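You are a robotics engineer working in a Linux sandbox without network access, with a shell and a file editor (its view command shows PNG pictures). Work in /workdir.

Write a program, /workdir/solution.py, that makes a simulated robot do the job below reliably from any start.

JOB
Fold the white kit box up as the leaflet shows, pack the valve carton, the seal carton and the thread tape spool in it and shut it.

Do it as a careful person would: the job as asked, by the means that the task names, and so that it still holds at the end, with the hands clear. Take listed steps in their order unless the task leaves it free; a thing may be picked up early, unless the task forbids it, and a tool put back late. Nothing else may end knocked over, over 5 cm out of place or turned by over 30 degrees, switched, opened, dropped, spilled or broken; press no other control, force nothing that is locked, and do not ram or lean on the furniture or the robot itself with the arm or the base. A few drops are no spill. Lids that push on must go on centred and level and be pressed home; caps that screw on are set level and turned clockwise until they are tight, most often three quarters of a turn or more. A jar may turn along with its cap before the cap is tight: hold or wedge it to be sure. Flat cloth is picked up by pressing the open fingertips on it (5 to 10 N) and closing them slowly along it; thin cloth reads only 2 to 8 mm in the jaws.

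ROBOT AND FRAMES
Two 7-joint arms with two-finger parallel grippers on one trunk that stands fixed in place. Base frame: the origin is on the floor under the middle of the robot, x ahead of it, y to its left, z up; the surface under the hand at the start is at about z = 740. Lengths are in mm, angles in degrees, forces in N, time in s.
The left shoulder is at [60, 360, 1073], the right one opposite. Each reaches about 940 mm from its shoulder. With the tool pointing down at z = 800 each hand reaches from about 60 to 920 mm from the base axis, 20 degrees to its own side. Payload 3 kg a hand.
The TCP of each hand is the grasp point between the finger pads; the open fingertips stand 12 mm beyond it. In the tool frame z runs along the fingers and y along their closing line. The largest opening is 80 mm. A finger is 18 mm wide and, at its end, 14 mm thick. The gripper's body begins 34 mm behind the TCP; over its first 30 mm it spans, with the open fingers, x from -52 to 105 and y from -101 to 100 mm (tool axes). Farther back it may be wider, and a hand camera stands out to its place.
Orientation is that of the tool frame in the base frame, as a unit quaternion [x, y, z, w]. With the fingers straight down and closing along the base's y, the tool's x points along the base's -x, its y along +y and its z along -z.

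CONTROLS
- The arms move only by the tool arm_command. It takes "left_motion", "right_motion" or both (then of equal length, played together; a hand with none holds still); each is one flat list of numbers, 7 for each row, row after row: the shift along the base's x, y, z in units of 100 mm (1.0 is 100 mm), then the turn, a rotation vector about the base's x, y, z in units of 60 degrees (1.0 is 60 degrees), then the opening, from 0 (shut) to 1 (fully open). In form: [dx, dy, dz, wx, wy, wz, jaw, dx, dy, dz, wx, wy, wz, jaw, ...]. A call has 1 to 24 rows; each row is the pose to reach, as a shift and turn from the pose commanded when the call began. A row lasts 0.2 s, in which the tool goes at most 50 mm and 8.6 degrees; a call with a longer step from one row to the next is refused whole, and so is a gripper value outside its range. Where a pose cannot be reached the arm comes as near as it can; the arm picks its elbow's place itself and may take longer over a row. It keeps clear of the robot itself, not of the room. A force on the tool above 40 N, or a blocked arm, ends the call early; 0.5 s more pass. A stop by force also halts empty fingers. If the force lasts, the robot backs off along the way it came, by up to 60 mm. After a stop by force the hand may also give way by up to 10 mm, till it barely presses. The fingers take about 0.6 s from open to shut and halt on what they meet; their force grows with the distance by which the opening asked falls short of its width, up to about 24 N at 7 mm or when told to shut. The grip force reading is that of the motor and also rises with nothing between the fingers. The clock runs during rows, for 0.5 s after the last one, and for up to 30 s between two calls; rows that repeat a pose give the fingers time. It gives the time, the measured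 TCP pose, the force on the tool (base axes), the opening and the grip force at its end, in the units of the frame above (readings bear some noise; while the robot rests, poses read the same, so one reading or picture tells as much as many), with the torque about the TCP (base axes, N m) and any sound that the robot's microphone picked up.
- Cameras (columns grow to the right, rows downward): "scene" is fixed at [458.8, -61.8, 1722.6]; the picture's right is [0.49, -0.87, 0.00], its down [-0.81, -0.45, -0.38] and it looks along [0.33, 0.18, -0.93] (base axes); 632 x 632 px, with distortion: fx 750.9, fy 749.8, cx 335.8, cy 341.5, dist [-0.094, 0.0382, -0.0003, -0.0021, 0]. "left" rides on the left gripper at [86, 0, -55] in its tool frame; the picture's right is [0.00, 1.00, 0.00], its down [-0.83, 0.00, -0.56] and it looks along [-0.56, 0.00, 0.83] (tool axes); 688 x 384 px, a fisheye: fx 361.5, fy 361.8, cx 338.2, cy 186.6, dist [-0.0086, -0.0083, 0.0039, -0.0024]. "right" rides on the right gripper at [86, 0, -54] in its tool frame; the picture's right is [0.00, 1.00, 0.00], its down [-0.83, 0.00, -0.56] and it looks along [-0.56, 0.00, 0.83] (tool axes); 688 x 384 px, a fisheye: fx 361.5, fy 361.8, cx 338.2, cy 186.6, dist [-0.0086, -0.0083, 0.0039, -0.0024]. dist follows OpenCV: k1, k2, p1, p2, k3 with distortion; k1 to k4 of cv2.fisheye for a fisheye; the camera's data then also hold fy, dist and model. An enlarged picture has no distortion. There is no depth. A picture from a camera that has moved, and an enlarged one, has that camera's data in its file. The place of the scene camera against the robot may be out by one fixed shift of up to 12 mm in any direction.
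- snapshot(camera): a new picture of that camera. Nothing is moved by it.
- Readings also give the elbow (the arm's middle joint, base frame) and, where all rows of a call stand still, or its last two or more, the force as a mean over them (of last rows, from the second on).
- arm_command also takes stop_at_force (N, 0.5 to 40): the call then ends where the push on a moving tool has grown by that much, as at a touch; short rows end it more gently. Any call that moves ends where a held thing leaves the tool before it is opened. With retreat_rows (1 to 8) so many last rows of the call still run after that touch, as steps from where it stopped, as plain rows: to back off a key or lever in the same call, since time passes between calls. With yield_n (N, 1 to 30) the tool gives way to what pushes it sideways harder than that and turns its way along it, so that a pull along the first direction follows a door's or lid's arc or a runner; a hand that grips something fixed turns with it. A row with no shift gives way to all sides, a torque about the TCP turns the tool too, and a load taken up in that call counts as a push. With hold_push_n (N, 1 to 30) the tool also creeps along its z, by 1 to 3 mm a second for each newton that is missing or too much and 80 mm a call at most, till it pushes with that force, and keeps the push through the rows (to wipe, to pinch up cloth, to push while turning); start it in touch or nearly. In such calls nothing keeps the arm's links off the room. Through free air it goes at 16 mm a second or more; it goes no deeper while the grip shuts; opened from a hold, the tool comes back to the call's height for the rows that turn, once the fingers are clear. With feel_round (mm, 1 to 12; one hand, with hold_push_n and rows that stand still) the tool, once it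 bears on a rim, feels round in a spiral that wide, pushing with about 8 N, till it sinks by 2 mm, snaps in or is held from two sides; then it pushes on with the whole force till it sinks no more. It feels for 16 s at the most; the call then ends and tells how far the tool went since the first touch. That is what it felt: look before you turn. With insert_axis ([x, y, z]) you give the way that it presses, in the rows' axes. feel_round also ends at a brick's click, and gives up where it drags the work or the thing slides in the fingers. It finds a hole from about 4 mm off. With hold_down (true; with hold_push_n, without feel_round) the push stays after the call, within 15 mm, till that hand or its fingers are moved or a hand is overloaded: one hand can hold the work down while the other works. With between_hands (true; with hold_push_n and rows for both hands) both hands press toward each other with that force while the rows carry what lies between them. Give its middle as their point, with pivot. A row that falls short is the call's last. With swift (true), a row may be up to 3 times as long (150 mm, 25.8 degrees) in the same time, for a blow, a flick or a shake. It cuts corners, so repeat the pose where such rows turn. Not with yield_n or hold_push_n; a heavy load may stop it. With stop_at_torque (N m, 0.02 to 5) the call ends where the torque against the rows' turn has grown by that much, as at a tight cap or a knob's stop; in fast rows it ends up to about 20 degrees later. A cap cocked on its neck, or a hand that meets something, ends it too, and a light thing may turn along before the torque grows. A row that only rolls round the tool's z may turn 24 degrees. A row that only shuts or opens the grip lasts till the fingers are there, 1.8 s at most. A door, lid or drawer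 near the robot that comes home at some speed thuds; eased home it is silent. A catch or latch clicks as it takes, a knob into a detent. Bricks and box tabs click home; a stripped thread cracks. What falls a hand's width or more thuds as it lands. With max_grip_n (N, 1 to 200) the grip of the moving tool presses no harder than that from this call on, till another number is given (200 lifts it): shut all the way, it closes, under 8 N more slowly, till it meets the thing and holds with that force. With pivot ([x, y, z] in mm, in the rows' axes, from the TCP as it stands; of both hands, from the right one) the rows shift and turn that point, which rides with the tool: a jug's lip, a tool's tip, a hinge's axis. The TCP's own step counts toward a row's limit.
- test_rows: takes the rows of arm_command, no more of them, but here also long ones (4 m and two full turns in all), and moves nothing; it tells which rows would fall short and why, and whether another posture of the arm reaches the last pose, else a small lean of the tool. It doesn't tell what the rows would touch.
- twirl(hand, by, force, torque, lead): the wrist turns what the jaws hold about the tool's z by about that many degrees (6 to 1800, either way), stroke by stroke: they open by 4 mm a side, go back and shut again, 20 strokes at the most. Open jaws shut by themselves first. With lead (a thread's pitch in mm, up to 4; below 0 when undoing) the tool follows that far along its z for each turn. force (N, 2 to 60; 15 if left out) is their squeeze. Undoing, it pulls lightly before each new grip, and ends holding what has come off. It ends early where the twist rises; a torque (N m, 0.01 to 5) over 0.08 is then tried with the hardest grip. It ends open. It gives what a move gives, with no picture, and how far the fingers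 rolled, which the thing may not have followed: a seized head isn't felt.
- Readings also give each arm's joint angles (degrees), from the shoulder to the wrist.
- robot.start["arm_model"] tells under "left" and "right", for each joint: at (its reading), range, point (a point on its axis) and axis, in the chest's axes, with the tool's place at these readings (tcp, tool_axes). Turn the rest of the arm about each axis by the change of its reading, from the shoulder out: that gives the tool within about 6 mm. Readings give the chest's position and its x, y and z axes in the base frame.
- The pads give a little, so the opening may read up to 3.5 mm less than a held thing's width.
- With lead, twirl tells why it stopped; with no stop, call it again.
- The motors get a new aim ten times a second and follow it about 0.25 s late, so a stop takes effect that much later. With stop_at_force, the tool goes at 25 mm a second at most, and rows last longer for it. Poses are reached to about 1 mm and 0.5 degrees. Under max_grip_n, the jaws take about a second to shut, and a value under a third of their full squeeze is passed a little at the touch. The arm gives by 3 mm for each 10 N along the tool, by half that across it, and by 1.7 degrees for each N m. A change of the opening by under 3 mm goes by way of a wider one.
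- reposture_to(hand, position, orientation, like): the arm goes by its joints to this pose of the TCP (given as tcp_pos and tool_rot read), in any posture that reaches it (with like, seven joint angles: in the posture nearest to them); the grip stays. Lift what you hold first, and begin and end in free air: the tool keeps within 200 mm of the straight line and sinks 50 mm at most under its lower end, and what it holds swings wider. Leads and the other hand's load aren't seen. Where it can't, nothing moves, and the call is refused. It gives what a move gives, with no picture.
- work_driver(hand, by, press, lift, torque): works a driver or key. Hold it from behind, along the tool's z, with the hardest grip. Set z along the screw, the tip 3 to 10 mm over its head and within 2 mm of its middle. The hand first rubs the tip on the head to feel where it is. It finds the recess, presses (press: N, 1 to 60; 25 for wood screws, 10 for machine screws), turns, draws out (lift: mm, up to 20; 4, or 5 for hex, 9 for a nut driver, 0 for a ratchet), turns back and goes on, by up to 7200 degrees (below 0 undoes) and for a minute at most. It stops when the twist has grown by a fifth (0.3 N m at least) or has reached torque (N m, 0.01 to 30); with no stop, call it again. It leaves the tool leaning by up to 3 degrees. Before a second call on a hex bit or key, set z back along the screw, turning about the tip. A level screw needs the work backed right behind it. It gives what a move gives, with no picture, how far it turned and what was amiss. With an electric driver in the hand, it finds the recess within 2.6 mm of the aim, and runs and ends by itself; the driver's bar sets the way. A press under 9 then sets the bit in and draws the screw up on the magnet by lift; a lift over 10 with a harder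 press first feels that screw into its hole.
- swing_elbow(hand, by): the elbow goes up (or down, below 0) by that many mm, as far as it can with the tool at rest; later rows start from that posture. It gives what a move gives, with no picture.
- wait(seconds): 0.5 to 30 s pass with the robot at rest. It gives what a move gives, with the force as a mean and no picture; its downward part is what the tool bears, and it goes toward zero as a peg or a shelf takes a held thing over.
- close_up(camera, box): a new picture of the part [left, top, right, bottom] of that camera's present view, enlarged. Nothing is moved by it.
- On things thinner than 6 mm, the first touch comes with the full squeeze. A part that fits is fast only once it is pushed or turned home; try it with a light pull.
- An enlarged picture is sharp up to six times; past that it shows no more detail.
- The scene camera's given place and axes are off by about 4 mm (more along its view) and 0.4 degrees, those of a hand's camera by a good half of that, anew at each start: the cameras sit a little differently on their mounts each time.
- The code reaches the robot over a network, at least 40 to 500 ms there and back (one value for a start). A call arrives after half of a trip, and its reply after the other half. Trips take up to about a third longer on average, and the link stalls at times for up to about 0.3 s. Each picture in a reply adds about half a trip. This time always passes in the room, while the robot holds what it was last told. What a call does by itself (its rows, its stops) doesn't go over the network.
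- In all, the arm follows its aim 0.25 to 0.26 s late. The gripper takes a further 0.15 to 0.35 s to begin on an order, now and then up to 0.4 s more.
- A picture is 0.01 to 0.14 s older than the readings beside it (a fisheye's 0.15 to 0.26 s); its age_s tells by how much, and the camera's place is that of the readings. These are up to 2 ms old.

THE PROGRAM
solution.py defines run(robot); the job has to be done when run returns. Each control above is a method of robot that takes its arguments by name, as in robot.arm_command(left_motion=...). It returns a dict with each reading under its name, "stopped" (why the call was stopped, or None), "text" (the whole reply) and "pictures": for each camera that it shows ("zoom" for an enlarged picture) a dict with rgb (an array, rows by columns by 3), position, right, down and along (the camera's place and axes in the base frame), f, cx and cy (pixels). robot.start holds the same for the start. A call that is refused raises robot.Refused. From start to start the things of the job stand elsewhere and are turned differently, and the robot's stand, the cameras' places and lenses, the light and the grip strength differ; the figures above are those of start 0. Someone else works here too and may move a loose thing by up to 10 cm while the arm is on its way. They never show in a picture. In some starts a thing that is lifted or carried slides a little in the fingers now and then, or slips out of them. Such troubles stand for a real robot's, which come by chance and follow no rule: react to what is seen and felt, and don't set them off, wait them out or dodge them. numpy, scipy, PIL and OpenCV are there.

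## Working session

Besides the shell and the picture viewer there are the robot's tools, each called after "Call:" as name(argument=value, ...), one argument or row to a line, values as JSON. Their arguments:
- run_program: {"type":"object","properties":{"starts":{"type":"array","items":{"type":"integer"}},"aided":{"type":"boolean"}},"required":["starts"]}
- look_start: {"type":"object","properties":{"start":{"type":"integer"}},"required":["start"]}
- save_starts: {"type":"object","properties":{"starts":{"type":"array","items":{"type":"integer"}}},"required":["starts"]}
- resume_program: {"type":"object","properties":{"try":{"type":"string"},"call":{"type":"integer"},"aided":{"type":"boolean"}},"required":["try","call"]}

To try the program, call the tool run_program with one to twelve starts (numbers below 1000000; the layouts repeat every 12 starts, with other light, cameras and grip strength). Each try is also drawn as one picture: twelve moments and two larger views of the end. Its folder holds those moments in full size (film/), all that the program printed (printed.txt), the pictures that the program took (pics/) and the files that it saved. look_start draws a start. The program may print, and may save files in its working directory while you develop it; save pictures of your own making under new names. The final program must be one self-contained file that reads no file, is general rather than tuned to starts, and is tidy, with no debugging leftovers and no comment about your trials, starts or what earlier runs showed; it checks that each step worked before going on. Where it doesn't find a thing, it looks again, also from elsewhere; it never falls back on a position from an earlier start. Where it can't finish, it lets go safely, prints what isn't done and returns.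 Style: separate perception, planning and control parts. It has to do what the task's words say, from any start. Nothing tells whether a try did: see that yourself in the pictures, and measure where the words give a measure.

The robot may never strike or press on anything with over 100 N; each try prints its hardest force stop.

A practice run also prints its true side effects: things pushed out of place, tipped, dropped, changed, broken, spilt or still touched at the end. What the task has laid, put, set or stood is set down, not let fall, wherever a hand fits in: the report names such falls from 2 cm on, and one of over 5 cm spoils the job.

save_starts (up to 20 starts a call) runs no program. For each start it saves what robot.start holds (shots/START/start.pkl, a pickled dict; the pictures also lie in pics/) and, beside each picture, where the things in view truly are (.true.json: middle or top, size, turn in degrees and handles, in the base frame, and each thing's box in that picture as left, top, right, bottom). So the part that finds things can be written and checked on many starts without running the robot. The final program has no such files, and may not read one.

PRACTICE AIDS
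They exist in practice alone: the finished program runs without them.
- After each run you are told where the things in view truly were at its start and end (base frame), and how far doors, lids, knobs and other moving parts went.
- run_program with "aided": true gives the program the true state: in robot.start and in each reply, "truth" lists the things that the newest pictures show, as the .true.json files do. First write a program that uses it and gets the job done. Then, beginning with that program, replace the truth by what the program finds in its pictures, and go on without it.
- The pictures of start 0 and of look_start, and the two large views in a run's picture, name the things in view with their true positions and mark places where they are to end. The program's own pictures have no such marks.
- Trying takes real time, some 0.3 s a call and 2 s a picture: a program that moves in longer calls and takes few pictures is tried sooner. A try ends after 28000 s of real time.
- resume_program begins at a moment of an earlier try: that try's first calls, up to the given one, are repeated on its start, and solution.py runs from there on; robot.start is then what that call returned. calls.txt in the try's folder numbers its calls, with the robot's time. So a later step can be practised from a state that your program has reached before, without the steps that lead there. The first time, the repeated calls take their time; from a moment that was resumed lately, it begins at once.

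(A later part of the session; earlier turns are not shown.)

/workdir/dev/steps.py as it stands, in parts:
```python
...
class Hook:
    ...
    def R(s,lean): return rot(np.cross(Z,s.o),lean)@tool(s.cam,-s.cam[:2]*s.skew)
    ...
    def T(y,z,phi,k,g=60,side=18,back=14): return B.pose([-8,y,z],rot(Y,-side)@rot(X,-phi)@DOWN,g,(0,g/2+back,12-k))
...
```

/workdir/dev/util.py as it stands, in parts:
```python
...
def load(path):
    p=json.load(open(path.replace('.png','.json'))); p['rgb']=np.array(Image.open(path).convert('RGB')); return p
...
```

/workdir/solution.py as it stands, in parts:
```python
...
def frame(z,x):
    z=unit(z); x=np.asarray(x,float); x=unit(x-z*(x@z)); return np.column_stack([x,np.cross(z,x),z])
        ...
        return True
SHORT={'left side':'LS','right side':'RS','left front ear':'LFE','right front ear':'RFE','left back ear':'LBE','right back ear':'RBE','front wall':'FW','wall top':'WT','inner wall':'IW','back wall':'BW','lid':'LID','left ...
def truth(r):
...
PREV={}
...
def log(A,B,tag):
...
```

```bash
cd /workdir; ./L; ls runs/048*/pics
```

```text
/workdir/runs/048_start3 14:49
== tuck #190
at       #192 |l |r | box 576,82,741 yaw 1 tilt 0 LS=89.8 LBE=90.0 RBE=90.0 FW=89.5 WT=81.0 IW=98.1 BW=90.4 LID=59.5 LW=87.8 RW=87.7 FL=68.4
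vee (26, 85) #193 |l |r F-1.1,-1.7,2.4 | LID=63.8 FL=85.0
vee (22, 110) #194 |l F-0.2,2.8,0.3 |r F0.1,-2.3,0.9 g30.9 | LID=68.5 FL=104.0
vee (16, 110) #195 |l |r F0.5,-3.0,1.0 | RS=89.5 LID=74.2
vee (12, 106) #196 |l |r F-1.3,-2.6,2.2 | LID=77.9 FL=103.2
off      #197 |l |r | FL=96.7
press 85 #199 |l |r F0.1,-1.0,2.5 | LID=79.2
press 70 #200 |l |r | BW=89.5 LID=85.5 FL=93.3
press 60 #201 |l |r F1.7,0.2,1.0 | BW=90.5 LID=88.3 FL=91.8
press 56 #202 |l |r | LID=89.4 FL=90.9
press 53 #203 |l |r F-0.4,0.1,2.0 | LID=90.6 FL=89.7
press 51 #204 |l |r F-0.6,0.0,2.3 | LID=91.2 FL=89.1
free     #205 |l |r |
rest     #207 |l |r g77.6 |
== look #207
270_scene.json
270_scene.png
271_zoom.json
271_zoom.png
```

View /workdir/runs/048_start3/pics/271_zoom.png

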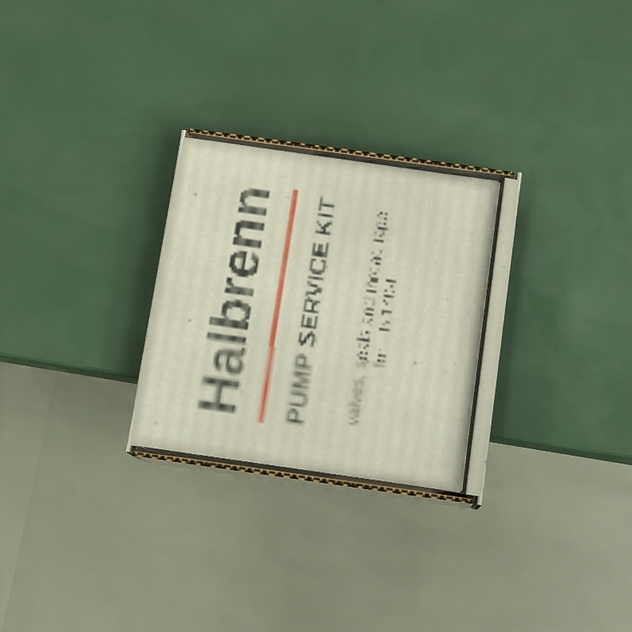

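View /workdir/tmp/scenes0.png

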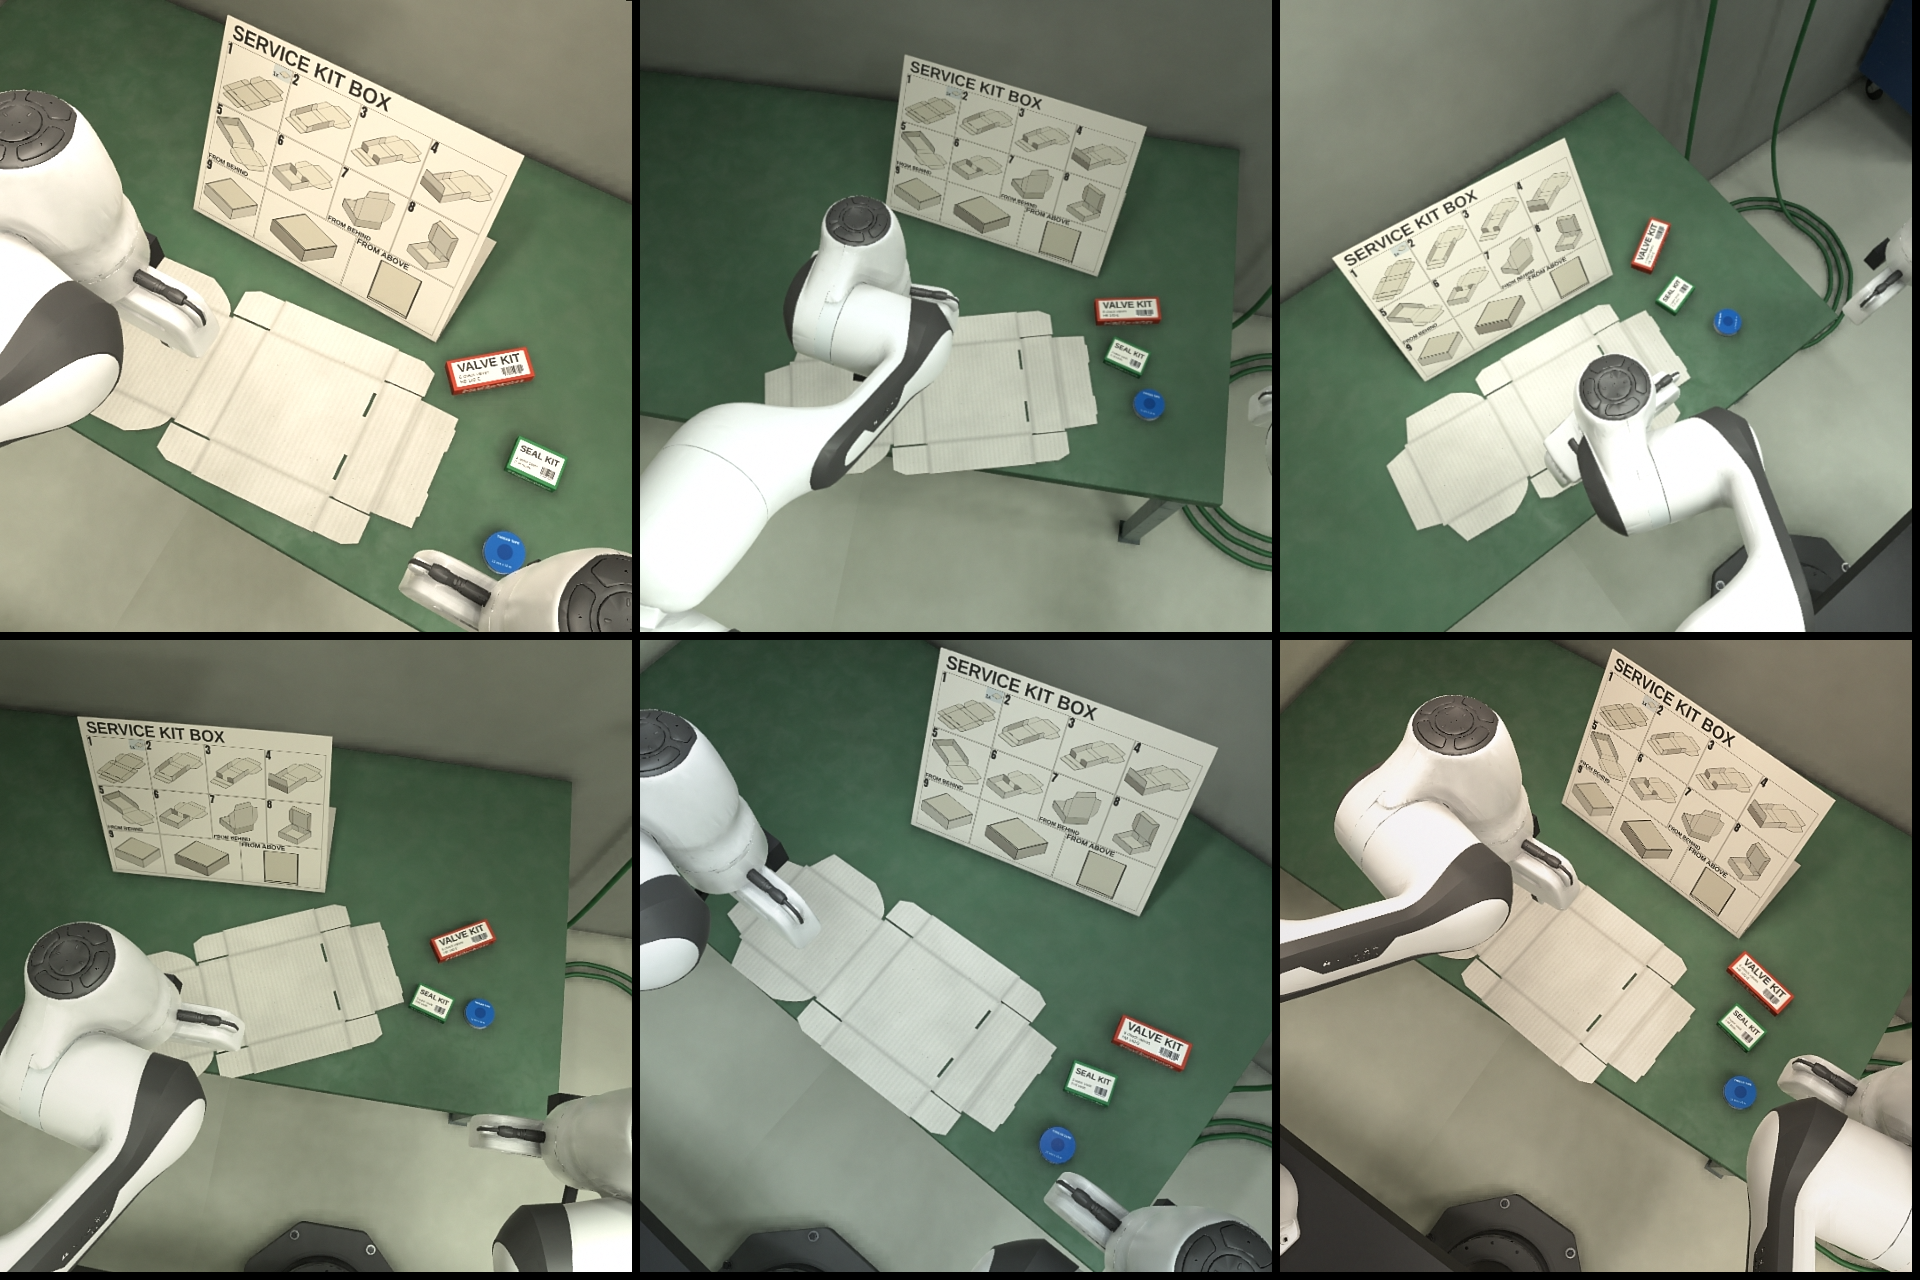

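```bash
cd /workdir; python - <<'E'
from PIL import Image
import pickle,numpy as np
np.set_printoptions(precision=2,suppress=True,linewidth=200)
im=Image.new('RGB',(688*2,384*3))
for i,s in enumerate((0,1,5)):
    for j,h in enumerate(('left','right')): im.paste(Image.open(f'shots/{s}/pics/000_{h}.png'),(688*j,384*i))
im.save('tmp/h.png')
from scipy.spatial.transform import Rotation as Rot
for s in range(12):
    S=pickle.load(open(f'shots/{s}/start.pkl','rb')); p=S['pictures']['left']; R=Rot.from_quat(S['left_tool_rot']).as_matrix(); c=S['pictures']['scene']
    print(s,np.array(S['chest position']),np.round(S['left_tcp_pos']),np.round(S['right_tcp_pos']),R.T@(np.array(p['position'])-S['left_tcp_pos']),R.T@p['along'],p['f'],p['rgb'].shape[:2],'|',np.round(c['position']),c['f'])
print({k:v for k,v in p.items() if k!='rgb'})
E
```

```text
0 [   0.     0.1 1073.1] [ 627.  256. 1071.] [ 543. -182. 1050.] [ 85.4  -0.9 -54.2] [-0.56 -0.    0.83] 361.5 (384, 688) | [ 459.  -62. 1723.] 750.9
1 [   0.1   -0.2 1072.8] [ 635.  260. 1058.] [ 579. -330. 1048.] [ 84.7  -0.2 -54.3] [-0.56  0.    0.83] 361.5 (384, 688) | [ 226.   62. 2095.] 815.2
2 [   0.1    0.1 1073. ] [584. 177. 981.] [ 503. -289.  989.] [ 85.6  -1.  -54. ] [-0.56 -0.    0.83] 361.5 (384, 688) | [ 467.  262. 1796.] 577.0
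3 [  -0.1    0.1 1073. ] [ 542.  251. 1054.] [ 476. -219. 1064.] [ 85.8   0.7 -53.7] [-0.56  0.    0.83] 361.5 (384, 688) | [ 436.   20. 1755.] 577.2
4 [   0.     0.1 1073. ] [ 590.  246. 1069.] [ 555. -298. 1055.] [ 84.9  -0.6 -54.2] [-0.56 -0.    0.83] 361.5 (384, 688) | [ 498. -154. 1759.] 673.9
5 [  -0.2   -0.  1073.1] [ 655.  220. 1059.] [ 620. -283. 1047.] [ 85.5  -1.  -54. ] [-0.56  0.    0.83] 361.5 (384, 688) | [ 432.  -88. 1756.] 618.6
6 [  -0.2   -0.  1072.9] [ 549.  200. 1075.] [ 578. -250.  990.] [ 84.5   0.6 -54.1] [-0.56 -0.    0.83] 361.5 (384, 688) | [ 442. -108. 1725.] 631.4
7 [   0.     0.1 1073. ] [ 504.  165. 1034.] [ 574. -254. 1017.] [ 86.3   0.8 -54.1] [-0.56  0.    0.83] 361.5 (384, 688) | [ 496.  130. 1803.] 601.0
8 [   0.     0.1 1073.1] [ 635.  289. 1005.] [ 525. -268. 1078.] [ 85.4  -0.4 -54.3] [-0.56  0.    0.83] 361.5 (384, 688) | [ 542. -187. 1745.] 713.2
9 [  -0.1    0.2 1073.1] [ 620.  301. 1002.] [ 608. -209. 1000.] [ 86.2  -1.  -54.1] [-0.56  0.    0.83] 361.5 (384, 688) | [ 456.  -35. 1765.] 559.9
10 [   0.    0. 1073.] [ 538.  207. 1008.] [ 591. -358. 1026.] [ 86.4  -0.7 -54.5] [-0.56 -0.    0.83] 361.5 (384, 688) | [ 501. -162. 1771.] 631.9
11 [   0.    -0.1 1073. ] [651. 178. 999.] [ 549. -301.  973.] [ 85.6   1.3 -54.3] [-0.56 -0.    0.83] 361.5 (384, 688) | [ 266.  166. 2115.] 795.1
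{'position': array([ 565.8,  179.7, 1053.1]), 'right': array([-0.,  1., -0.]), 'down': array([0.83, 0.  , 0.56]), 'along': array([ 0.56, -0.  , -0.83]), 'f': 361.5, 'cx': 338.2, 'cy': 186.6, 'fy': 361.8, 'dist': array([-0.01, -0.01,  0.  , -0.  ]), 'model': 'fisheye', 'age_s': 0.258}
```

View /workdir/tmp/h.png

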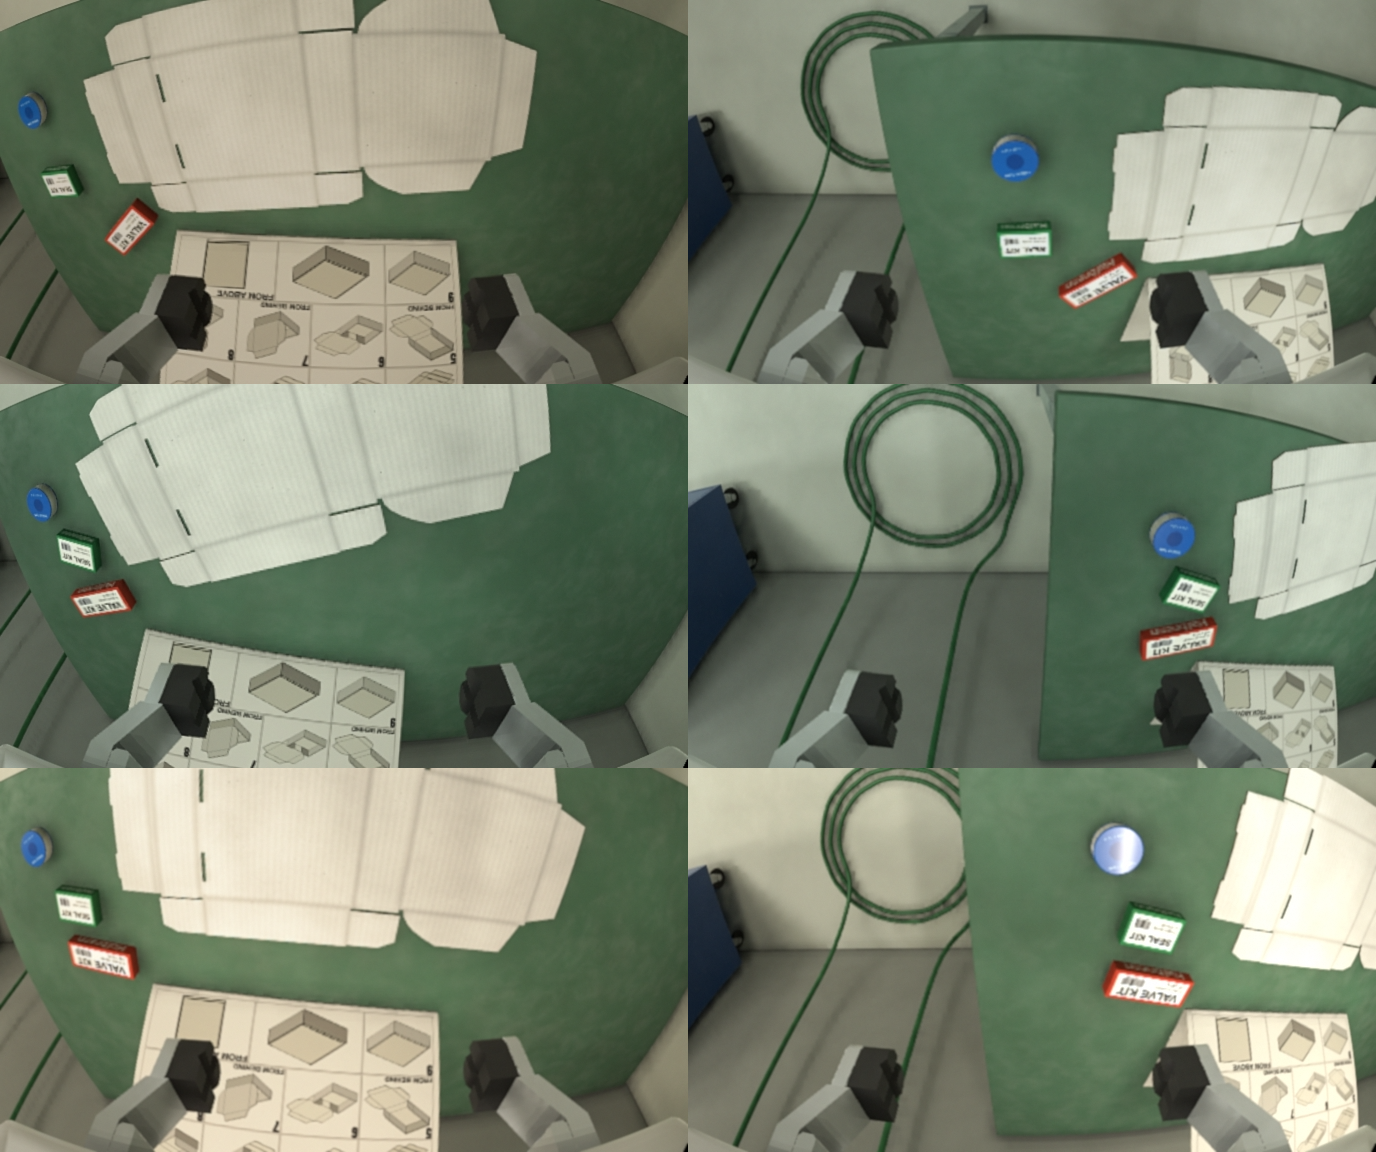

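```bash
cd /workdir; df -h . | tail -1; mkdir -p src; cat > src/1_geometry.py <<'E'
"""Fold the kit box as its leaflet shows, pack three things in it and shut it.

Parts: geometry and the model of the box; perception (the hand cameras); planning (poses and
paths, without any motion); control (the arms); the job (the steps, each checked by a look).
Lengths are in mm, angles in degrees and forces in N.
"""
from collections import namedtuple

import cv2
import numpy as np
from scipy.optimize import least_squares
from scipy.spatial.transform import Rotation

# ------------------------------------------------------------------------------------------------
# Geometry
# ------------------------------------------------------------------------------------------------

X, Y, Z = np.eye(3)
TABLE_Z = 740.0
HANDS = ("left", "right")
SHOULDER = {"left": np.array([60.0, 360.0]), "right": np.array([60.0, -360.0])}
DOWN = np.diag([-1.0, 1.0, -1.0])  # fingers down, camera toward the robot
OPEN = 80.0
TIP = 12.0  # from the TCP to the fingertips
FINGER_HALF_WIDTH = 9.0
FINGER_THICK = 14.0


def unit(v):
    v = np.asarray(v, float)
    return v / np.maximum(np.linalg.norm(v, axis=-1, keepdims=True), 1e-12)


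def cos_sin(angle):
    return np.cos(np.radians(angle)), np.sin(np.radians(angle))


def rot(axis, angle):
    return Rotation.from_rotvec(unit(axis) * np.radians(angle)).as_matrix()


def turn_between(a, b):
    """The rotation vector that takes orientation a to orientation b."""
    return np.degrees(Rotation.from_matrix(b @ a.T).as_rotvec())


def wrap(angle, period=360.0, middle=0.0):
    return (angle - middle + period / 2) % period - period / 2 + middle


def steps(start, end, size):
    """Values from just after start up to end, at most size apart."""
    count = int(np.ceil(np.max(np.abs(np.subtract(end, start))) / size))
    return np.linspace(start, end, max(count, 1) + 1)[1:]


def tool_axes(fingers, camera):
    """The orientation with the fingers pointing one way and the camera standing out another."""
    z = unit(fingers)
    x = unit(camera - z * np.dot(camera, z))
    return np.column_stack([x, np.cross(z, x), z])


def upright(camera, lean=(0, 0)):
    """Fingers down, with the top of the tool leaning toward x and y by the given angles."""
    lean = np.array([*lean, 0.0])
    return rot(np.cross(Z, lean), np.linalg.norm(lean)) @ tool_axes(-Z, camera)


class Pose:
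    """Place, orientation and opening of a hand."""

    def __init__(self, position, axes, gap):
        self.position = np.asarray(position, float)
        self.axes = np.asarray(axes, float)
        self.gap = float(gap)

    def moved(self, shift=(0, 0, 0), gap=None):
        return Pose(self.position + shift, self.axes, self.gap if gap is None else gap)

    def toward(self, other, share):
        turn = turn_between(self.axes, other.axes)
        return Pose(self.position + (other.position - self.position) * share,
                    rot(turn, np.linalg.norm(turn) * share) @ self.axes,
                    self.gap + (other.gap - self.gap) * share)

    def distance(self, other):
        return np.linalg.norm(other.position - self.position)

    def turn(self, other):
        return np.linalg.norm(turn_between(self.axes, other.axes))


class Frame:
    """A place and a heading on the table top."""

    def __init__(self, centre, yaw):
        self.centre = np.array([centre[0], centre[1], TABLE_Z])
        self.yaw = float(yaw)
        self.axes = rot(Z, yaw)

    def world(self, points):
        return self.centre + np.asarray(points, float) @ self.axes.T

    def local(self, points):
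        return (np.asarray(points, float) - self.centre) @ self.axes

    def distance(self, other):
        return np.linalg.norm(other.centre - self.centre)

    def toward(self, other, share):
        return Frame(self.centre + (other.centre - self.centre) * share,
                     self.yaw + wrap(other.yaw - self.yaw) * share)

    def pose(self, point, axes, gap, at=(0, 0, 0)):
        """The hand pose that puts the tool point `at` on a point; all given in this frame."""
        axes = self.axes @ axes
        return Pose(self.world(point) - axes @ np.asarray(at, float), axes, gap)


# ------------------------------------------------------------------------------------------------
# The box and the things that go in it
#
# The box's frame lies in the middle of its base, with x toward the far side and y toward the lid.
# ------------------------------------------------------------------------------------------------

CARD = 3.0
BASE_X, BASE_Y = 86.5, 91.5  # from the middle of the base to its creases
SIDE_HEIGHT = 53.5
RIM = 56.0  # the height of the folded tray
LID_CREASE, FLAP_CREASE, WING_CREASE = 144.2, 318.0, 82.0
SIDE_NAME = {1: "far", -1: "near"}

Panel = namedtuple("Panel", "parent hinge outward outline")


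def blank_panels():
    """The panels of the flat blank, each after the one that it hangs on."""
    def symmetric(*half):
        return [*half, *[(-x, y) for x, y in reversed(half)]]

    panels = {
        "base": Panel(None, None, None, symmetric((BASE_X, -BASE_Y), (BASE_X, BASE_Y))),
        "front wall": Panel("base", (0, -BASE_Y), (0, -1), symmetric((88, -144.7), (88, -BASE_Y))),
        "wall top": Panel("front wall", (0, -144.7), (0, -1), symmetric((84, -152), (84, -144.7))),
        "inner wall": Panel("wall top", (0, -152), (0, -1), symmetric((81, -202.7), (84, -152))),
        "back wall": Panel("base", (0, BASE_Y), (0, 1),
                           symmetric((BASE_X, BASE_Y), (BASE_X, LID_CREASE))),
        "lid": Panel("back wall", (0, LID_CREASE), (0, 1),
                     symmetric((WING_CREASE, LID_CREASE), (WING_CREASE, FLAP_CREASE))),
        "flap": Panel("lid", (0, FLAP_CREASE), (0, 1),
                      symmetric((77.5, FLAP_CREASE), (66.5, 363.5))),
    }
    side = [(BASE_X, -88.7), (140, -88.7), (140, 88.7), (BASE_X, 88.7)]
    ear = [(90, 88.7), (138, 88.7), (138, 128.5), (128, 148.5), (90, 148.5)]
    wing = [(82, 151.5), (105, 158), (121, 176), (127.5, 201), (127.5, 294), (82, 311)]
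    for sx, name in SIDE_NAME.items():
        panels[f"{name} side"] = Panel("base", (sx * BASE_X, 0), (sx, 0),
                                       [(sx * x, y) for x, y in side])
        panels[f"{name} wing"] = Panel("lid", (sx * WING_CREASE, 230.6), (sx, 0),
                                       [(sx * x, y) for x, y in wing])
        for sy, end in ((-1, "front"), (1, "back")):
            panels[f"{name} {end} ear"] = Panel(f"{name} side", (sx * 113.5, sy * 88.7), (0, sy),
                                                [(sx * x, sy * y) for x, y in ear])
    return panels


PANELS = blank_panels()


def panel_motion(name, angles):
    """The turn and shift that take a panel from the flat blank to its folded place."""
    turn, shift = np.eye(3), np.zeros(3)
    while PANELS[name].parent:
        panel = PANELS[name]
        hinge = np.array([*panel.hinge, CARD / 2])
        ox, oy = panel.outward
        fold = cv2.Rodrigues(np.radians(angles.get(name, 0.0)) * np.array([oy, -ox, 0.0]))[0]
        turn, shift = fold @ turn, hinge + fold @ (shift - hinge)
        name = panel.parent
    return turn, shift


def folded_point(name, angles, point):
    turn, shift = panel_motion(name, angles)
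    return np.asarray(point, float) @ turn.T + shift


class Box(Frame):
    """Where the box lies and how far each panel is folded (0 is flat, 90 is as in the leaflet)."""

    def __init__(self, centre, yaw, angles=None):
        super().__init__(centre, yaw)
        self.angles = {**{name: 0.0 for name in PANELS if name != "base"}, **(angles or {})}

    def folded(self, angles):
        return Box(self.centre, self.yaw, {**self.angles, **angles})

    def placed(self, frame):
        return Box(frame.centre, frame.yaw, self.angles)


Item = namedtuple("Item", "name colour length width height round slot")
ITEMS = (Item("valve carton", "red", 115, 44, 21, False, (0, 47)),
         Item("seal carton", "green", 70, 48, 20, False, (-33, -29)),
         Item("thread tape spool", "blue", 53, 53, 18, True, (40, -28)))

E
cat > src/3_planning.py <<'E'

# ------------------------------------------------------------------------------------------------
# Planning
# ------------------------------------------------------------------------------------------------

TRAY = {"near side": 90, "far side": 90}
WORK_Y = 160.0  # where both arms reach all of the box
EDGE_TO_MIDDLE = 47.0  # the near side and the corner of the front wall overhang the table by this


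def wrist_turn(hand, axes):
    """The tool's turn about the vertical, counted within the range of that wrist."""
    turn = np.degrees(np.arctan2(-axes[0, 1] - axes[1, 0], axes[1, 1] - axes[0, 0]))
    return wrap(turn, middle=-56 if hand == "left" else 65)


def route(hand, start, goal, height):
    """Up to a height above the table and across to over the goal, turning as the wrist allows."""
    up, over = (pose.moved(Z * max(0.0, TABLE_Z + height - pose.position[2]))
                for pose in (start, goal))
    middle = up.toward(over, 0.5)
    first, last = wrist_turn(hand, start.axes), wrist_turn(hand, goal.axes)
    if abs(first - last) > 120:
        middle.axes = rot(Z, (first + last) / 2) @ DOWN
    return [up, middle, over]


def viewpoints(frame, back=55, height=265, turn=0):
    """Poses from which both hand cameras see what lies at a frame, one from either end."""
    return {hand: Pose(frame.centre + [-back, y, height], rot(Z, turn) @ DOWN, OPEN)
            for hand, y in zip(HANDS, (190, -170))}


def work_place(edge):
    """Where the blank is folded, given the table's near edge (a frame with x across it)."""
    along = (WORK_Y - edge.centre[1]) / edge.axes[1, 1]
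    return Frame(edge.world([EDGE_TO_MIDDLE, along, 0]), edge.yaw)


class Press:
    """The lowest corner of the fingertips over a point of a frame."""

    def __init__(self, point, lean, gap, camera=-X):
        self.point, self.gap = np.array(point, float), gap
        self.axes = upright(camera, lean)
        corners = [(sx * FINGER_HALF_WIDTH, sy * (gap / 2 + FINGER_THICK), TIP)
                   for sx in (-1, 1) for sy in (-1, 1)]
        self.corner = min(corners, key=lambda corner: self.axes[2] @ corner)

    def pose(self, frame, above=0.0):
        return frame.pose(self.point + Z * above, self.axes, self.gap, self.corner)


DRAG = {"left": Press((0, 200, CARD), (-8, 8), 0), "right": Press((-20, -120, CARD), (-8, -8), 0)}
LEVER = Press((-125, -70, CARD), (-12, -12), 0)
HOLD_LID = Press((0, 165, CARD), (6, -5), 76)
HOLD_BASE = Press((30, 42, CARD), (12, -5), 76)
HOLD_BACK_WALL = Press((10, 110, CARD), (8, -5), 76)


def hold_front_wall(box, above=0.0):
    """A fingertip on top of the finished front wall, the hand leaning away from the tray."""
    return box.pose([-45, -89, RIM + above], upright(-Y, (-8, -30)), 0,
                    (FINGER_HALF_WIDTH, FINGER_THICK, TIP))


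class Prise:
    """Open jaws astride a side's crease: the outer finger's pad hooks under the side and the
    inner fingertip stands on the base, so that tilting the hand starts the fold."""

    GAP = 48

    def __init__(self, box, sx):
        self.box, self.outward, self.camera = box, sx * X, sx * Y
        self.crease = np.array([sx * BASE_X, 20.0 if sx > 0 else -10.0, 0.0])

    def axes(self, lean):
        return rot(np.cross(Z, self.outward), lean) @ upright(self.camera, -6 * self.camera[:2])

    def hook(self, out, height, lean, gap=GAP):
        """The pose by the upper corner of the outer finger's pad."""
        return self.box.pose(self.crease + self.outward * out + Z * height, self.axes(lean), gap,
                             (FINGER_HALF_WIDTH, gap / 2, -6))

    def heel(self, out, height, lean):
        """The pose by the outer corner of the inner fingertip."""
        point = self.crease + self.outward * out + Z * height - 2 * FINGER_HALF_WIDTH * self.camera
        return self.box.pose(point, self.axes(lean), self.GAP,
                             (-FINGER_HALF_WIDTH, -self.GAP / 2 - FINGER_THICK, TIP))

    def tilt(self):
        return [self.heel(-24, 4, 0)] + [self.heel(-24, 1, lean) for lean in (-6, -12, -18, -24)]

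    def leave(self):
        return ([self.heel(-24, 2, lean) for lean in (-18, -12, -6)]
                + [self.heel(-24, 7, 5), self.heel(-14, 12, 8), self.heel(-10, 70, 8)])


def push_side(box, sx, angle, off=0.0, above=0.0):
    """Shut fingers against the outside of a side that stands at this angle."""
    lean = np.interp(angle, [90, 150], [15, 22])
    up_finger = np.interp(angle, [20, 50, 95, 110], [10, 13, 13, 0])
    out = SIDE_HEIGHT - np.interp(angle, [95, 110, 150], [0, 13, 11])
    name = f"{SIDE_NAME[sx]} side"
    point = folded_point(name, {name: angle}, [sx * (BASE_X + out), 0, 0]) + [sx * off, 0, above]
    return box.pose(point, upright(rot(Z, 15) @ X * sx, (sx * lean, sx * 8)), 0,
                    (-FINGER_HALF_WIDTH, -FINGER_THICK, TIP - up_finger))


class Pinch(namedtuple("Pinch", "panel tip fingers camera gap overfold dwell rest")):
    """How a panel is gripped (given on the flat blank), how far and how long it is folded over,
    and the angle that it then springs back to."""

    def pose(self, box, angle, gap, back=0.0):
        turn, shift = panel_motion(self.panel, {**box.angles, **TRAY, self.panel: angle})
        fingers = unit([*self.fingers, 0])
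        point = turn @ ([*self.tip, CARD / 2] - fingers * back) + shift
        return box.pose(point, turn @ tool_axes(fingers, np.array([*self.camera, 0.0])), gap,
                        (0, 0, TIP))

    def arc(self, box, start, end):
        return [self.pose(box, angle, 0) for angle in steps(start, end, 7)]


def ear_pinch(sx, end):
    sy, camera = (-1, (0, -1)) if end == "front" else (1, (0, sx))
    return Pinch(f"{SIDE_NAME[sx]} {end} ear", (sx * 124, sy * 131), (-sx, 0), camera,
                 56, 148, 4, 85)


def wing_pinch(sx):
    return Pinch(f"{SIDE_NAME[sx]} wing", (sx * 112, 284), (-sx * 0.43, -0.9), (-1, 0),
                 70, 100, 0, 52)


FLAP_PINCH = Pinch("flap", (20, 349), (-0.3, -1), (-1, 0), 70, 118, 8, 68)


def lift_front(box, x, angle, out, tilt=-20, gap=OPEN):
    """A finger's pad under the end of the front strip (front wall, wall top and inner wall)."""
    point = folded_point("front wall", {"front wall": angle}, [x, -BASE_Y - out, 0])
    return box.pose(point, rot(Y, -10) @ rot(X, -tilt) @ DOWN, gap, (0, -gap / 2, -6))


class RollOver:
    """Raise the front strip with the back of a finger, push it over the ears and draw its end
    down the inside, which leaves the doubled wall between the jaws."""

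    def __init__(self, box):
        self.box = box

    def pose(self, y, z, tilt, up_finger=0.0, gap=60.0, sideways=18.0, back=FINGER_THICK):
        return self.box.pose([-8, y, z], rot(Y, -sideways) @ rot(X, -tilt) @ DOWN, gap,
                             (0, gap / 2 + back, TIP - up_finger))

    def behind(self, angle):
        c, s = cos_sin(angle)
        return self.pose(-BASE_Y - 111 * c - CARD / 2, CARD / 2 + 111 * s, -20, TIP)

    def on_top(self, angle, out, tilt):
        c, s = cos_sin(angle)
        return self.pose(-BASE_Y + out * s - CARD / 2 * c, 54.7 + out * c + CARD / 2 * s, tilt)

    def inside(self, angle):
        c, s = cos_sin(angle)
        y = -84.5 + 44 * s - CARD / 2 * c
        return self.pose(y, max(14, 55.5 + 44 * c + CARD / 2 * s), 0, gap=y + BASE_Y + CARD / 2,
                         sideways=np.interp(angle, [100, 125], [18, 0]), back=0)

    def over(self):
        return [self.on_top(*stage) for stage in ((20, 46, -20), (35, 46, -20), (50, 46, -20),
                                                  (65, 46, -15), (80, 46, -12), (88, 52, -8),
                                                  (93, 65, 0))]

    def down(self):
        return [self.inside(angle) for angle in range(100, 161, 5)]

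    def squeeze(self, width, tilt, gap=0.0, height=14.0):
        return self.box.pose([-8, -BASE_Y - CARD / 2 + width / 2, height], rot(X, tilt) @ DOWN,
                             gap, (0, 0, TIP))

    def shut(self):
        return [self.squeeze(22, -3, 20), self.squeeze(19, -5, 10)] + [self.squeeze(18, -5)] * 3

    def rock(self):
        """Rocking the squeezed wall works its tabs along the base into their slots."""
        return [self.squeeze(*stage)
                for stage in ((17, -1), (15, 3), (13, 7), (12, 11), (11, 5), (10, 0))]


def tip_tray(frame, angle, gap, back=0.0):
    """Jaws astride the front wall, the tray tipped up by this angle about its back crease."""
    turn, crease = rot(X, -angle), np.array([0, BASE_Y, CARD / 2])
    return frame.pose(crease + turn @ ([0, -88, 17 + back] - crease), turn @ DOWN, gap, (0, 0, TIP))


GRIP_REACH = 822.0  # from the shoulder, with the hand leaning a little
GRIP_HEIGHT = 8.5  # of the fingertips above the underside of a thing
LOWEST_IN_TRAY = 12.0  # of the fingertips, with the gripper's body clear of the rim


def grip_item(item, place, height, gap):
    """The right hand astride a thing's width, its fingertips at this height."""
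    inward = SHOULDER["right"] - place.centre[:2]
    lean = unit(inward) * np.interp(np.linalg.norm(inward), [GRIP_REACH - 40, GRIP_REACH], [0, 10])
    camera = rot(Z, wrap(place.yaw, 180, 50)) @ -X
    return Frame(place.centre, 0).pose([0, 0, height], upright(camera, lean), gap, (0, 0, TIP))


def fetch_item(item, place):
    """For a thing out of the grip's reach: a press on its top and the place to draw it to."""
    inward = SHOULDER["right"] - place.centre[:2]
    beyond = np.linalg.norm(inward) - GRIP_REACH
    if beyond <= 0:
        return None
    heading = np.degrees(np.arctan2(-inward[1], -inward[0]))
    start = Frame(place.centre, heading)
    axes, edge = upright(-X, (-40, 0)), (FINGER_HALF_WIDTH, 0, TIP)
    return start.pose([-6, 0, item.height], axes, 0, edge), -start.axes[:, 0] * (beyond + 8)


def lid_angles(slope):
    """Back wall and lid for a lid that rises by this angle, with the back wall up first."""
    return {"back wall": min(90, 180 - slope), "lid": max(0, 90 - slope)}


def push_wing(frame, sx, angles, wing, off=0.0):
    """Shut fingers against the outside of a wing, near its front end."""
    name = f"{SIDE_NAME[sx]} wing"
    out = np.interp(wing, [50, 85], [46, 33])
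    point = folded_point(name, {**angles, name: wing},
                         [sx * (WING_CREASE + out), LID_CREASE + 135, 0])
    touch = (-FINGER_HALF_WIDTH, -sx * np.interp(wing, [50, 90], [10, FINGER_THICK]),
             TIP - np.interp(wing, [50, 80], [6, 0]))
    return frame.pose(point + X * sx * off, upright(X * sx, (24 if sx > 0 else -34, 0)), 0, touch)


WINGS_IN = 100.0
LID_SWING = ((118, 0), (90, -10), (68, -20), (68, -35), (66, -50), (58, -55), (50, -60), (42, -63),
             (34, -65), (24, -66))


def swing_lid(box, sx):
    """The path that carries the lid over by its wings. It runs ahead of the lid's own arc, so
    that the tray is dragged and its friction keeps the back wall upright."""
    start = push_wing(box, sx, box.angles, WINGS_IN)
    crest = push_wing(box, sx, lid_angles(LID_SWING[0][0]), WINGS_IN).position[2]
    slope = 180 - box.angles["back wall"] - box.angles["lid"]
    stages = [(slope, 0)] + [stage for stage in LID_SWING if stage[0] < slope]
    path = [start]
    for first, last in zip(stages, stages[1:]):
        for slope, ahead in steps(first, last, 4):
            pose = push_wing(box, sx, lid_angles(slope), WINGS_IN)
            path.append(pose.moved(box.axes @ [0, ahead, min(0, crest - pose.position[2])]))
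    return path


def tuck_flap(box, slope, flap, off=0.0):
    """One fingertip on the lid and the other on the flap, astride the crease between them."""
    angles = {**lid_angles(slope), "flap": flap}
    on_lid = folded_point("lid", angles, [0, FLAP_CREASE - 26, -off])
    on_flap = folded_point("flap", angles, [0, FLAP_CREASE + 22, -off])
    closing = unit(on_lid - on_flap)
    return box.pose((on_lid + on_flap) / 2, np.column_stack([-X, closing, np.cross(-X, closing)]),
                    np.linalg.norm(on_lid - on_flap), (0, 0, TIP))


def press_lid(box, height):
    return box.pose([0, -66, height], upright(-Y, (0, -8)), 50, (FINGER_HALF_WIDTH, 0, TIP))


def against_wall(box, outward, off=0.0, height=22.0):
    """Both open fingers against the outside of the wall that faces this way."""
    point = outward * (np.abs(outward) @ [BASE_X, BASE_Y, 0] + CARD / 2 + off) + Z * height
    return box.pose(point, upright(outward, 12 * outward[:2]), 70, (-FINGER_HALF_WIDTH, 0, TIP))

E
cat > src/4_control.py <<'E'

# ------------------------------------------------------------------------------------------------
# Control
# ------------------------------------------------------------------------------------------------

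class Setback(Exception):
    """A move did not go as planned; the step is to be looked at and tried again."""


class Arms:
    """Runs paths of poses on one or both arms."""

    ROWS_PER_CALL = 24
    GIVE = 0.45  # mm for each newton that a fingertip presses
    ELBOW_UP = [0, 0, 0, 130, 0, 50, 0]

    def __init__(self, robot):
        self.robot = robot
        self.reading = robot.start
        self.aim = {hand: self.pose(hand) for hand in HANDS}

    def pose(self, hand):
        return Pose(self.reading[f"{hand}_tcp_pos"],
                    Rotation.from_quat(self.reading[f"{hand}_tool_rot"]).as_matrix(),
                    np.clip(self.reading[f"{hand}_finger_gap"], 0, OPEN))

    def force(self, hand):
        return np.array(self.reading[f"{hand}_ft_force"])

    def wait(self, seconds):
        if seconds:
            self.reading = self.robot.wait(seconds=seconds)

    def rows(self, paths, step, turn):
        """Cut the paths, played side by side, into rows of at most this step and turn."""
        paths = {hand: path if isinstance(path, list) else [path] for hand, path in paths.items()}
        rows = {hand: [self.aim[hand]] for hand in paths}
        for i in range(max(map(len, paths.values()))):
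            legs = {hand: (rows[hand][-1], path[min(i, len(path) - 1)])
                    for hand, path in paths.items()}
            count = int(np.ceil(max(max(a.distance(b) / step, a.turn(b) / turn, 0.5)
                                    for a, b in legs.values())))
            for hand, (a, b) in legs.items():
                rows[hand] += [a.toward(b, (k + 1) / count) for k in range(count)]
        return {hand: poses[1:] for hand, poses in rows.items()}

    def command(self, rows, options):
        """One call of the robot; it tells why that was stopped, if it was."""
        motions = {}
        for hand, poses in rows.items():
            aim = self.aim[hand]
            motions[f"{hand}_motion"] = [
                float(value) for pose in poses
                for value in (*(pose.position - aim.position) / 100,
                              *turn_between(aim.axes, pose.axes) / 60,
                              np.clip(pose.gap / OPEN, 0, 1))]
        self.reading = self.robot.arm_command(**motions, **options)
        self.aim.update({hand: poses[-1] for hand, poses in rows.items()})
        stopped = self.reading["stopped"]
        worst_miss = 0.0
        for hand in HANDS:
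            reached = self.pose(hand).moved(gap=self.aim[hand].gap)
            short = any(key.startswith(f"{hand} hand out of reach") for key in self.reading)
            if short and not stopped:
                miss = reached.distance(self.aim[hand]) + reached.turn(self.aim[hand])
                worst_miss = max(worst_miss, miss)
            if short or (stopped and (hand in rows or f"({hand} hand" in stopped)):
                self.aim[hand] = reached
        if worst_miss > 12:
            raise Setback("a pose is out of reach")
        return stopped

    def move(self, step=40, turn=8, guard=None, grip=None, carrying=False, **paths):
        """Follow the paths. With a guard, stop at a touch of that force and return False."""
        options = {key: value for key, value in (("stop_at_force", guard), ("max_grip_n", grip))
                   if value}
        rows = self.rows(paths, step, turn)
        done, total = 0, len(next(iter(rows.values())))
        while done < total:
            chunk = {hand: poses[done:done + self.ROWS_PER_CALL] for hand, poses in rows.items()}
            stopped = self.command(chunk, options)
            if not stopped:
                done += self.ROWS_PER_CALL
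            elif "left the tool" in stopped:
                if carrying:
                    raise Setback(stopped)
                reached = min(done + int(stopped.split()[3]), total - 1)
                rest = {hand: poses[reached:] for hand, poses in rows.items()}
                return self.move(step, turn, guard, grip, **rest)
            elif guard:
                return False
            else:
                raise Setback(stopped)
        return True

    def creep(self, step=5, guard=7, **paths):
        """Follow the paths slowly through what should be free air."""
        if not self.move(step=step, guard=guard, **paths):
            raise Setback("something is in the way")

    def hover(self, height, **goals):
        self.move(**{hand: route(hand, self.aim[hand], goal, height)
                     for hand, goal in goals.items()})

    def travel(self, height=100, slow=70, **goals):
        """Go over everything to the goals, feeling the way down the last stretch."""
        self.hover(height, **goals)
        self.move(step=25, **{
            hand: goal.moved(Z * min(slow, self.aim[hand].position[2] - goal.position[2]))
            for hand, goal in goals.items()})
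        self.creep(**goals)

    def press(self, force, **touches):
        """From just above these touching poses, press down with a force."""
        self.move(step=4, **{hand: pose.moved(-Z * force * self.GIVE)
                             for hand, pose in touches.items()})
        for _ in range(4):
            lack = {hand: force - self.force(hand)[2] for hand in touches}
            if max(map(abs, lack.values())) < 1.5:
                return
            self.move(**{hand: self.aim[hand].moved(-Z * np.clip(0.9 * self.GIVE * newtons, -4, 3))
                         for hand, newtons in lack.items()})
        if min(self.force(hand)[2] for hand in touches) < force / 3:
            raise Setback("there is nothing under the fingers")

    def jaws(self, hand, gap, grip=None):
        """Set the opening, give the fingers time, and tell the opening that they reached."""
        self.move(grip=grip, **{hand: [self.aim[hand].moved(gap=gap)] * 4})
        return self.pose(hand).gap

    def rise(self, by, *hands):
        self.move(step=12, **{hand: self.aim[hand].moved(Z * by) for hand in hands})

    def raise_elbows(self):
        """Undo a drift of the elbows to the side. The hands have to be in free air."""
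        for hand in HANDS:
            joints = self.reading[f"{hand}_joint angles"]
            if abs(joints[2]) > 30:
                aim = self.aim[hand]
                try:
                    self.reading = self.robot.reposture_to(
                        hand=hand, position=aim.position.tolist(), like=self.ELBOW_UP,
                        orientation=Rotation.from_matrix(aim.axes).as_quat().tolist())
                except self.robot.Refused:
                    continue
                self.aim[hand] = self.pose(hand).moved(gap=aim.gap)

    def let_go(self):
        """Open jaws that hold something and draw low hands back along their fingers."""
        for hand in HANDS:
            try:
                held = self.pose(hand).gap
                if held > self.aim[hand].gap + 1.2:
                    self.jaws(hand, min(OPEN, held + (20 if held < 30 else 6)), grip=200)
                aim = self.aim[hand]
                if aim.position[2] < TABLE_Z + 200:
                    self.move(step=6, guard=15, **{hand: aim.moved(Z * 25 - aim.axes[:, 2] * 30)})
            except Setback:
                continue

E
cat > src/5_job.py <<'E'

# ------------------------------------------------------------------------------------------------
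# The job
# ------------------------------------------------------------------------------------------------

Step = namedtuple("Step", "name done act tries", defaults=(3,))


class Unfinished(Exception):
    """The job cannot go on."""


class Job:
    """The steps of the leaflet, the packing and the shutting. Each action notes what it expects
    of the box; the look that follows it measures the box, and that decides whether it is done."""

    def __init__(self, robot):
        self.arms = Arms(robot)
        self.eyes = Eyes(robot)
        self.box = None
        self.edge = None
        self.touched = set()
        self.packed = {}

    def steps(self):
        def folded(least, *names):
            return lambda: all(self.box.angles[name] >= least for name in names)

        def pinching(fold, pinch, least):
            return Step(f"fold the {pinch.panel} in", folded(least, pinch.panel),
                        lambda: fold(pinch))

        def packing(item):
            return Step(f"pack the {item.name}", lambda: item in self.packed,
                        lambda: self.pack(item), 6)

        return [
            Step("bring the blank to the table's edge", self.at_work_place, self.drag_blank, 6),
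            Step("start the far side", folded(15, "far side"), self.start_far_side),
            Step("start the near side", folded(15, "near side"), self.start_near_side),
            Step("stand the sides up", folded(85, "far side", "near side"), self.stand_sides),
            *[pinching(self.fold_front_ear, ear_pinch(sx, "front"), 72) for sx in SIDE_NAME],
            Step("raise the front wall", folded(22, "front wall"), self.raise_front),
            Step("roll the front wall over and lock it", self.front_locked, self.lock_front),
            *[pinching(self.fold_back_ear, ear_pinch(sx, "back"), 72) for sx in SIDE_NAME],
            Step("raise the back wall", folded(22, "back wall"), self.raise_back),
            *[pinching(self.fold_lid_part, wing_pinch(sx), 38) for sx in SIDE_NAME],
            pinching(self.fold_lid_part, FLAP_PINCH, 52),
            *[packing(item) for item in ITEMS],
            Step("bring the lid over with its wings inside", self.wings_inside, self.swing_lid),
            Step("tuck the flap in and press the lid home", self.lid_home, self.shut_lid),
            Step("push the box back from the table's edge", self.on_table, self.push_back),
        ]

    def run(self):
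        todo = self.steps()
        try:
            self.survey()
            while todo:
                self.complete(todo[0])
                todo.pop(0)
        except (Unfinished, Setback, self.arms.robot.Refused) as trouble:
            self.arms.let_go()
            print(f"Stopped: {trouble}. Not done: {'; '.join(step.name for step in todo)}.")

    def complete(self, step):
        for _ in range(step.tries):
            if step.done():
                return
            try:
                step.act()
            except Setback as setback:
                print(f"Setback in the step '{step.name}': {setback}")
                self.arms.let_go()
            self.look()
        if not step.done():
            raise Unfinished(f"the step '{step.name}' did not work")

    # Looking

    def survey(self):
        raise NotImplementedError

    def look(self):
        raise NotImplementedError

    def expect(self, angles):
        self.box = self.box.folded(angles)
        self.touched |= set(angles)

    # What counts as done

    def at_work_place(self):
        goal = work_place(self.edge)
        across, along, _ = goal.local(self.box.centre)
        return abs(across) < 3 and abs(along) < 12 and abs(wrap(self.box.yaw - goal.yaw)) < 1.5

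    def front_locked(self):
        angles = self.box.angles
        return angles["front wall"] > 82 and angles["wall top"] + angles["inner wall"] > 165

    def wings_inside(self):
        angles = self.box.angles
        return (angles["back wall"] > 80 and angles["lid"] > 48
                and min(angles["near wing"], angles["far wing"]) > 78)

    def lid_home(self):
        angles = self.box.angles
        return angles["back wall"] > 85 and angles["back wall"] + angles["lid"] > 178

    def on_table(self):
        return self.edge.local(self.box.centre)[0] > BASE_X + 5

    # Folding

    def hold(self, hand, touch, force, height=100):
        self.arms.travel(height, **{hand: touch.moved(Z * 10)})
        self.arms.press(force, **{hand: touch})

    def drag_blank(self):
        arms, box, goal = self.arms, self.box, work_place(self.edge)
        arms.travel(slow=30, **{hand: DRAG[hand].pose(box, 9) for hand in HANDS})
        arms.press(6, **{hand: DRAG[hand].pose(box) for hand in HANDS})
        depth = {hand: arms.aim[hand].position - DRAG[hand].pose(box).position for hand in HANDS}
        self.box = box.placed(goal)
        arms.move(step=7, **{hand: [DRAG[hand].pose(box.toward(goal, share)).moved(depth[hand])
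                                    for share in (0.25, 0.5, 0.75, 1)] for hand in HANDS})
        arms.rise(30, *HANDS)

    def prise(self, hand, prise):
        self.arms.move(step=4, turn=3, **{hand: prise.tilt()})
        self.arms.move(step=15, turn=6, **{hand: prise.leave()})

    def start_far_side(self):
        """Pressing on the overhang lifts the far side off the table, so a finger gets under it."""
        arms, box, prise = self.arms, self.box, Prise(self.box, 1)
        self.expect({"far side": 26})
        arms.travel(slow=30, left=prise.hook(60, 60, 12, OPEN), right=LEVER.pose(box, 12))
        arms.move(step=4, right=LEVER.pose(box, -14))
        under = SIDE_HEIGHT - 11
        arms.move(step=8, left=[prise.hook(60, 25, 12, OPEN), prise.hook(under, 25, 12, OPEN),
                                prise.hook(under, 28, 18)])
        arms.move(right=[LEVER.pose(box, above) for above in (-8, -3, 17, 77)])
        self.prise("left", prise)

    def start_near_side(self):
        arms, prise = self.arms, Prise(self.box, -1)
        self.expect({"near side": 26})
        arms.travel(slow=40, right=prise.hook(64, -5, 34))
        under = SIDE_HEIGHT - 8
        arms.move(step=6, right=[prise.hook(under, -5, 34), prise.hook(under, 1, 28)])
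        self.prise("right", prise)

    def stand_sides(self):
        """Both sides are folded far over, against each other, so that they spring back upright."""
        arms, box = self.arms, self.box

        def both(angles, **offsets):
            return {hand: [push_side(box, sx, angle, **offsets) for angle in angles]
                    for hand, sx in zip(HANDS, SIDE_NAME)}

        start = min(box.angles["far side"], box.angles["near side"]) - 4
        self.expect({"far side": 90, "near side": 90,
                     **{name: box.angles[name] for name in PANELS if name.endswith("ear")}})
        arms.travel(**{hand: path[0] for hand, path in both([start], off=12).items()})
        arms.move(step=5, **both([start, *steps(start, 145, 5), *steps(145, OVER, 1.5)]))
        arms.wait(8)
        arms.move(**both(steps(OVER, 70, 8)))
        arms.move(**both([70], off=10, above=50))

    def fold_by_pinch(self, hand, pinch, start, back):
        """Grip a panel that stands at about the angle start, coming from `back` behind it."""
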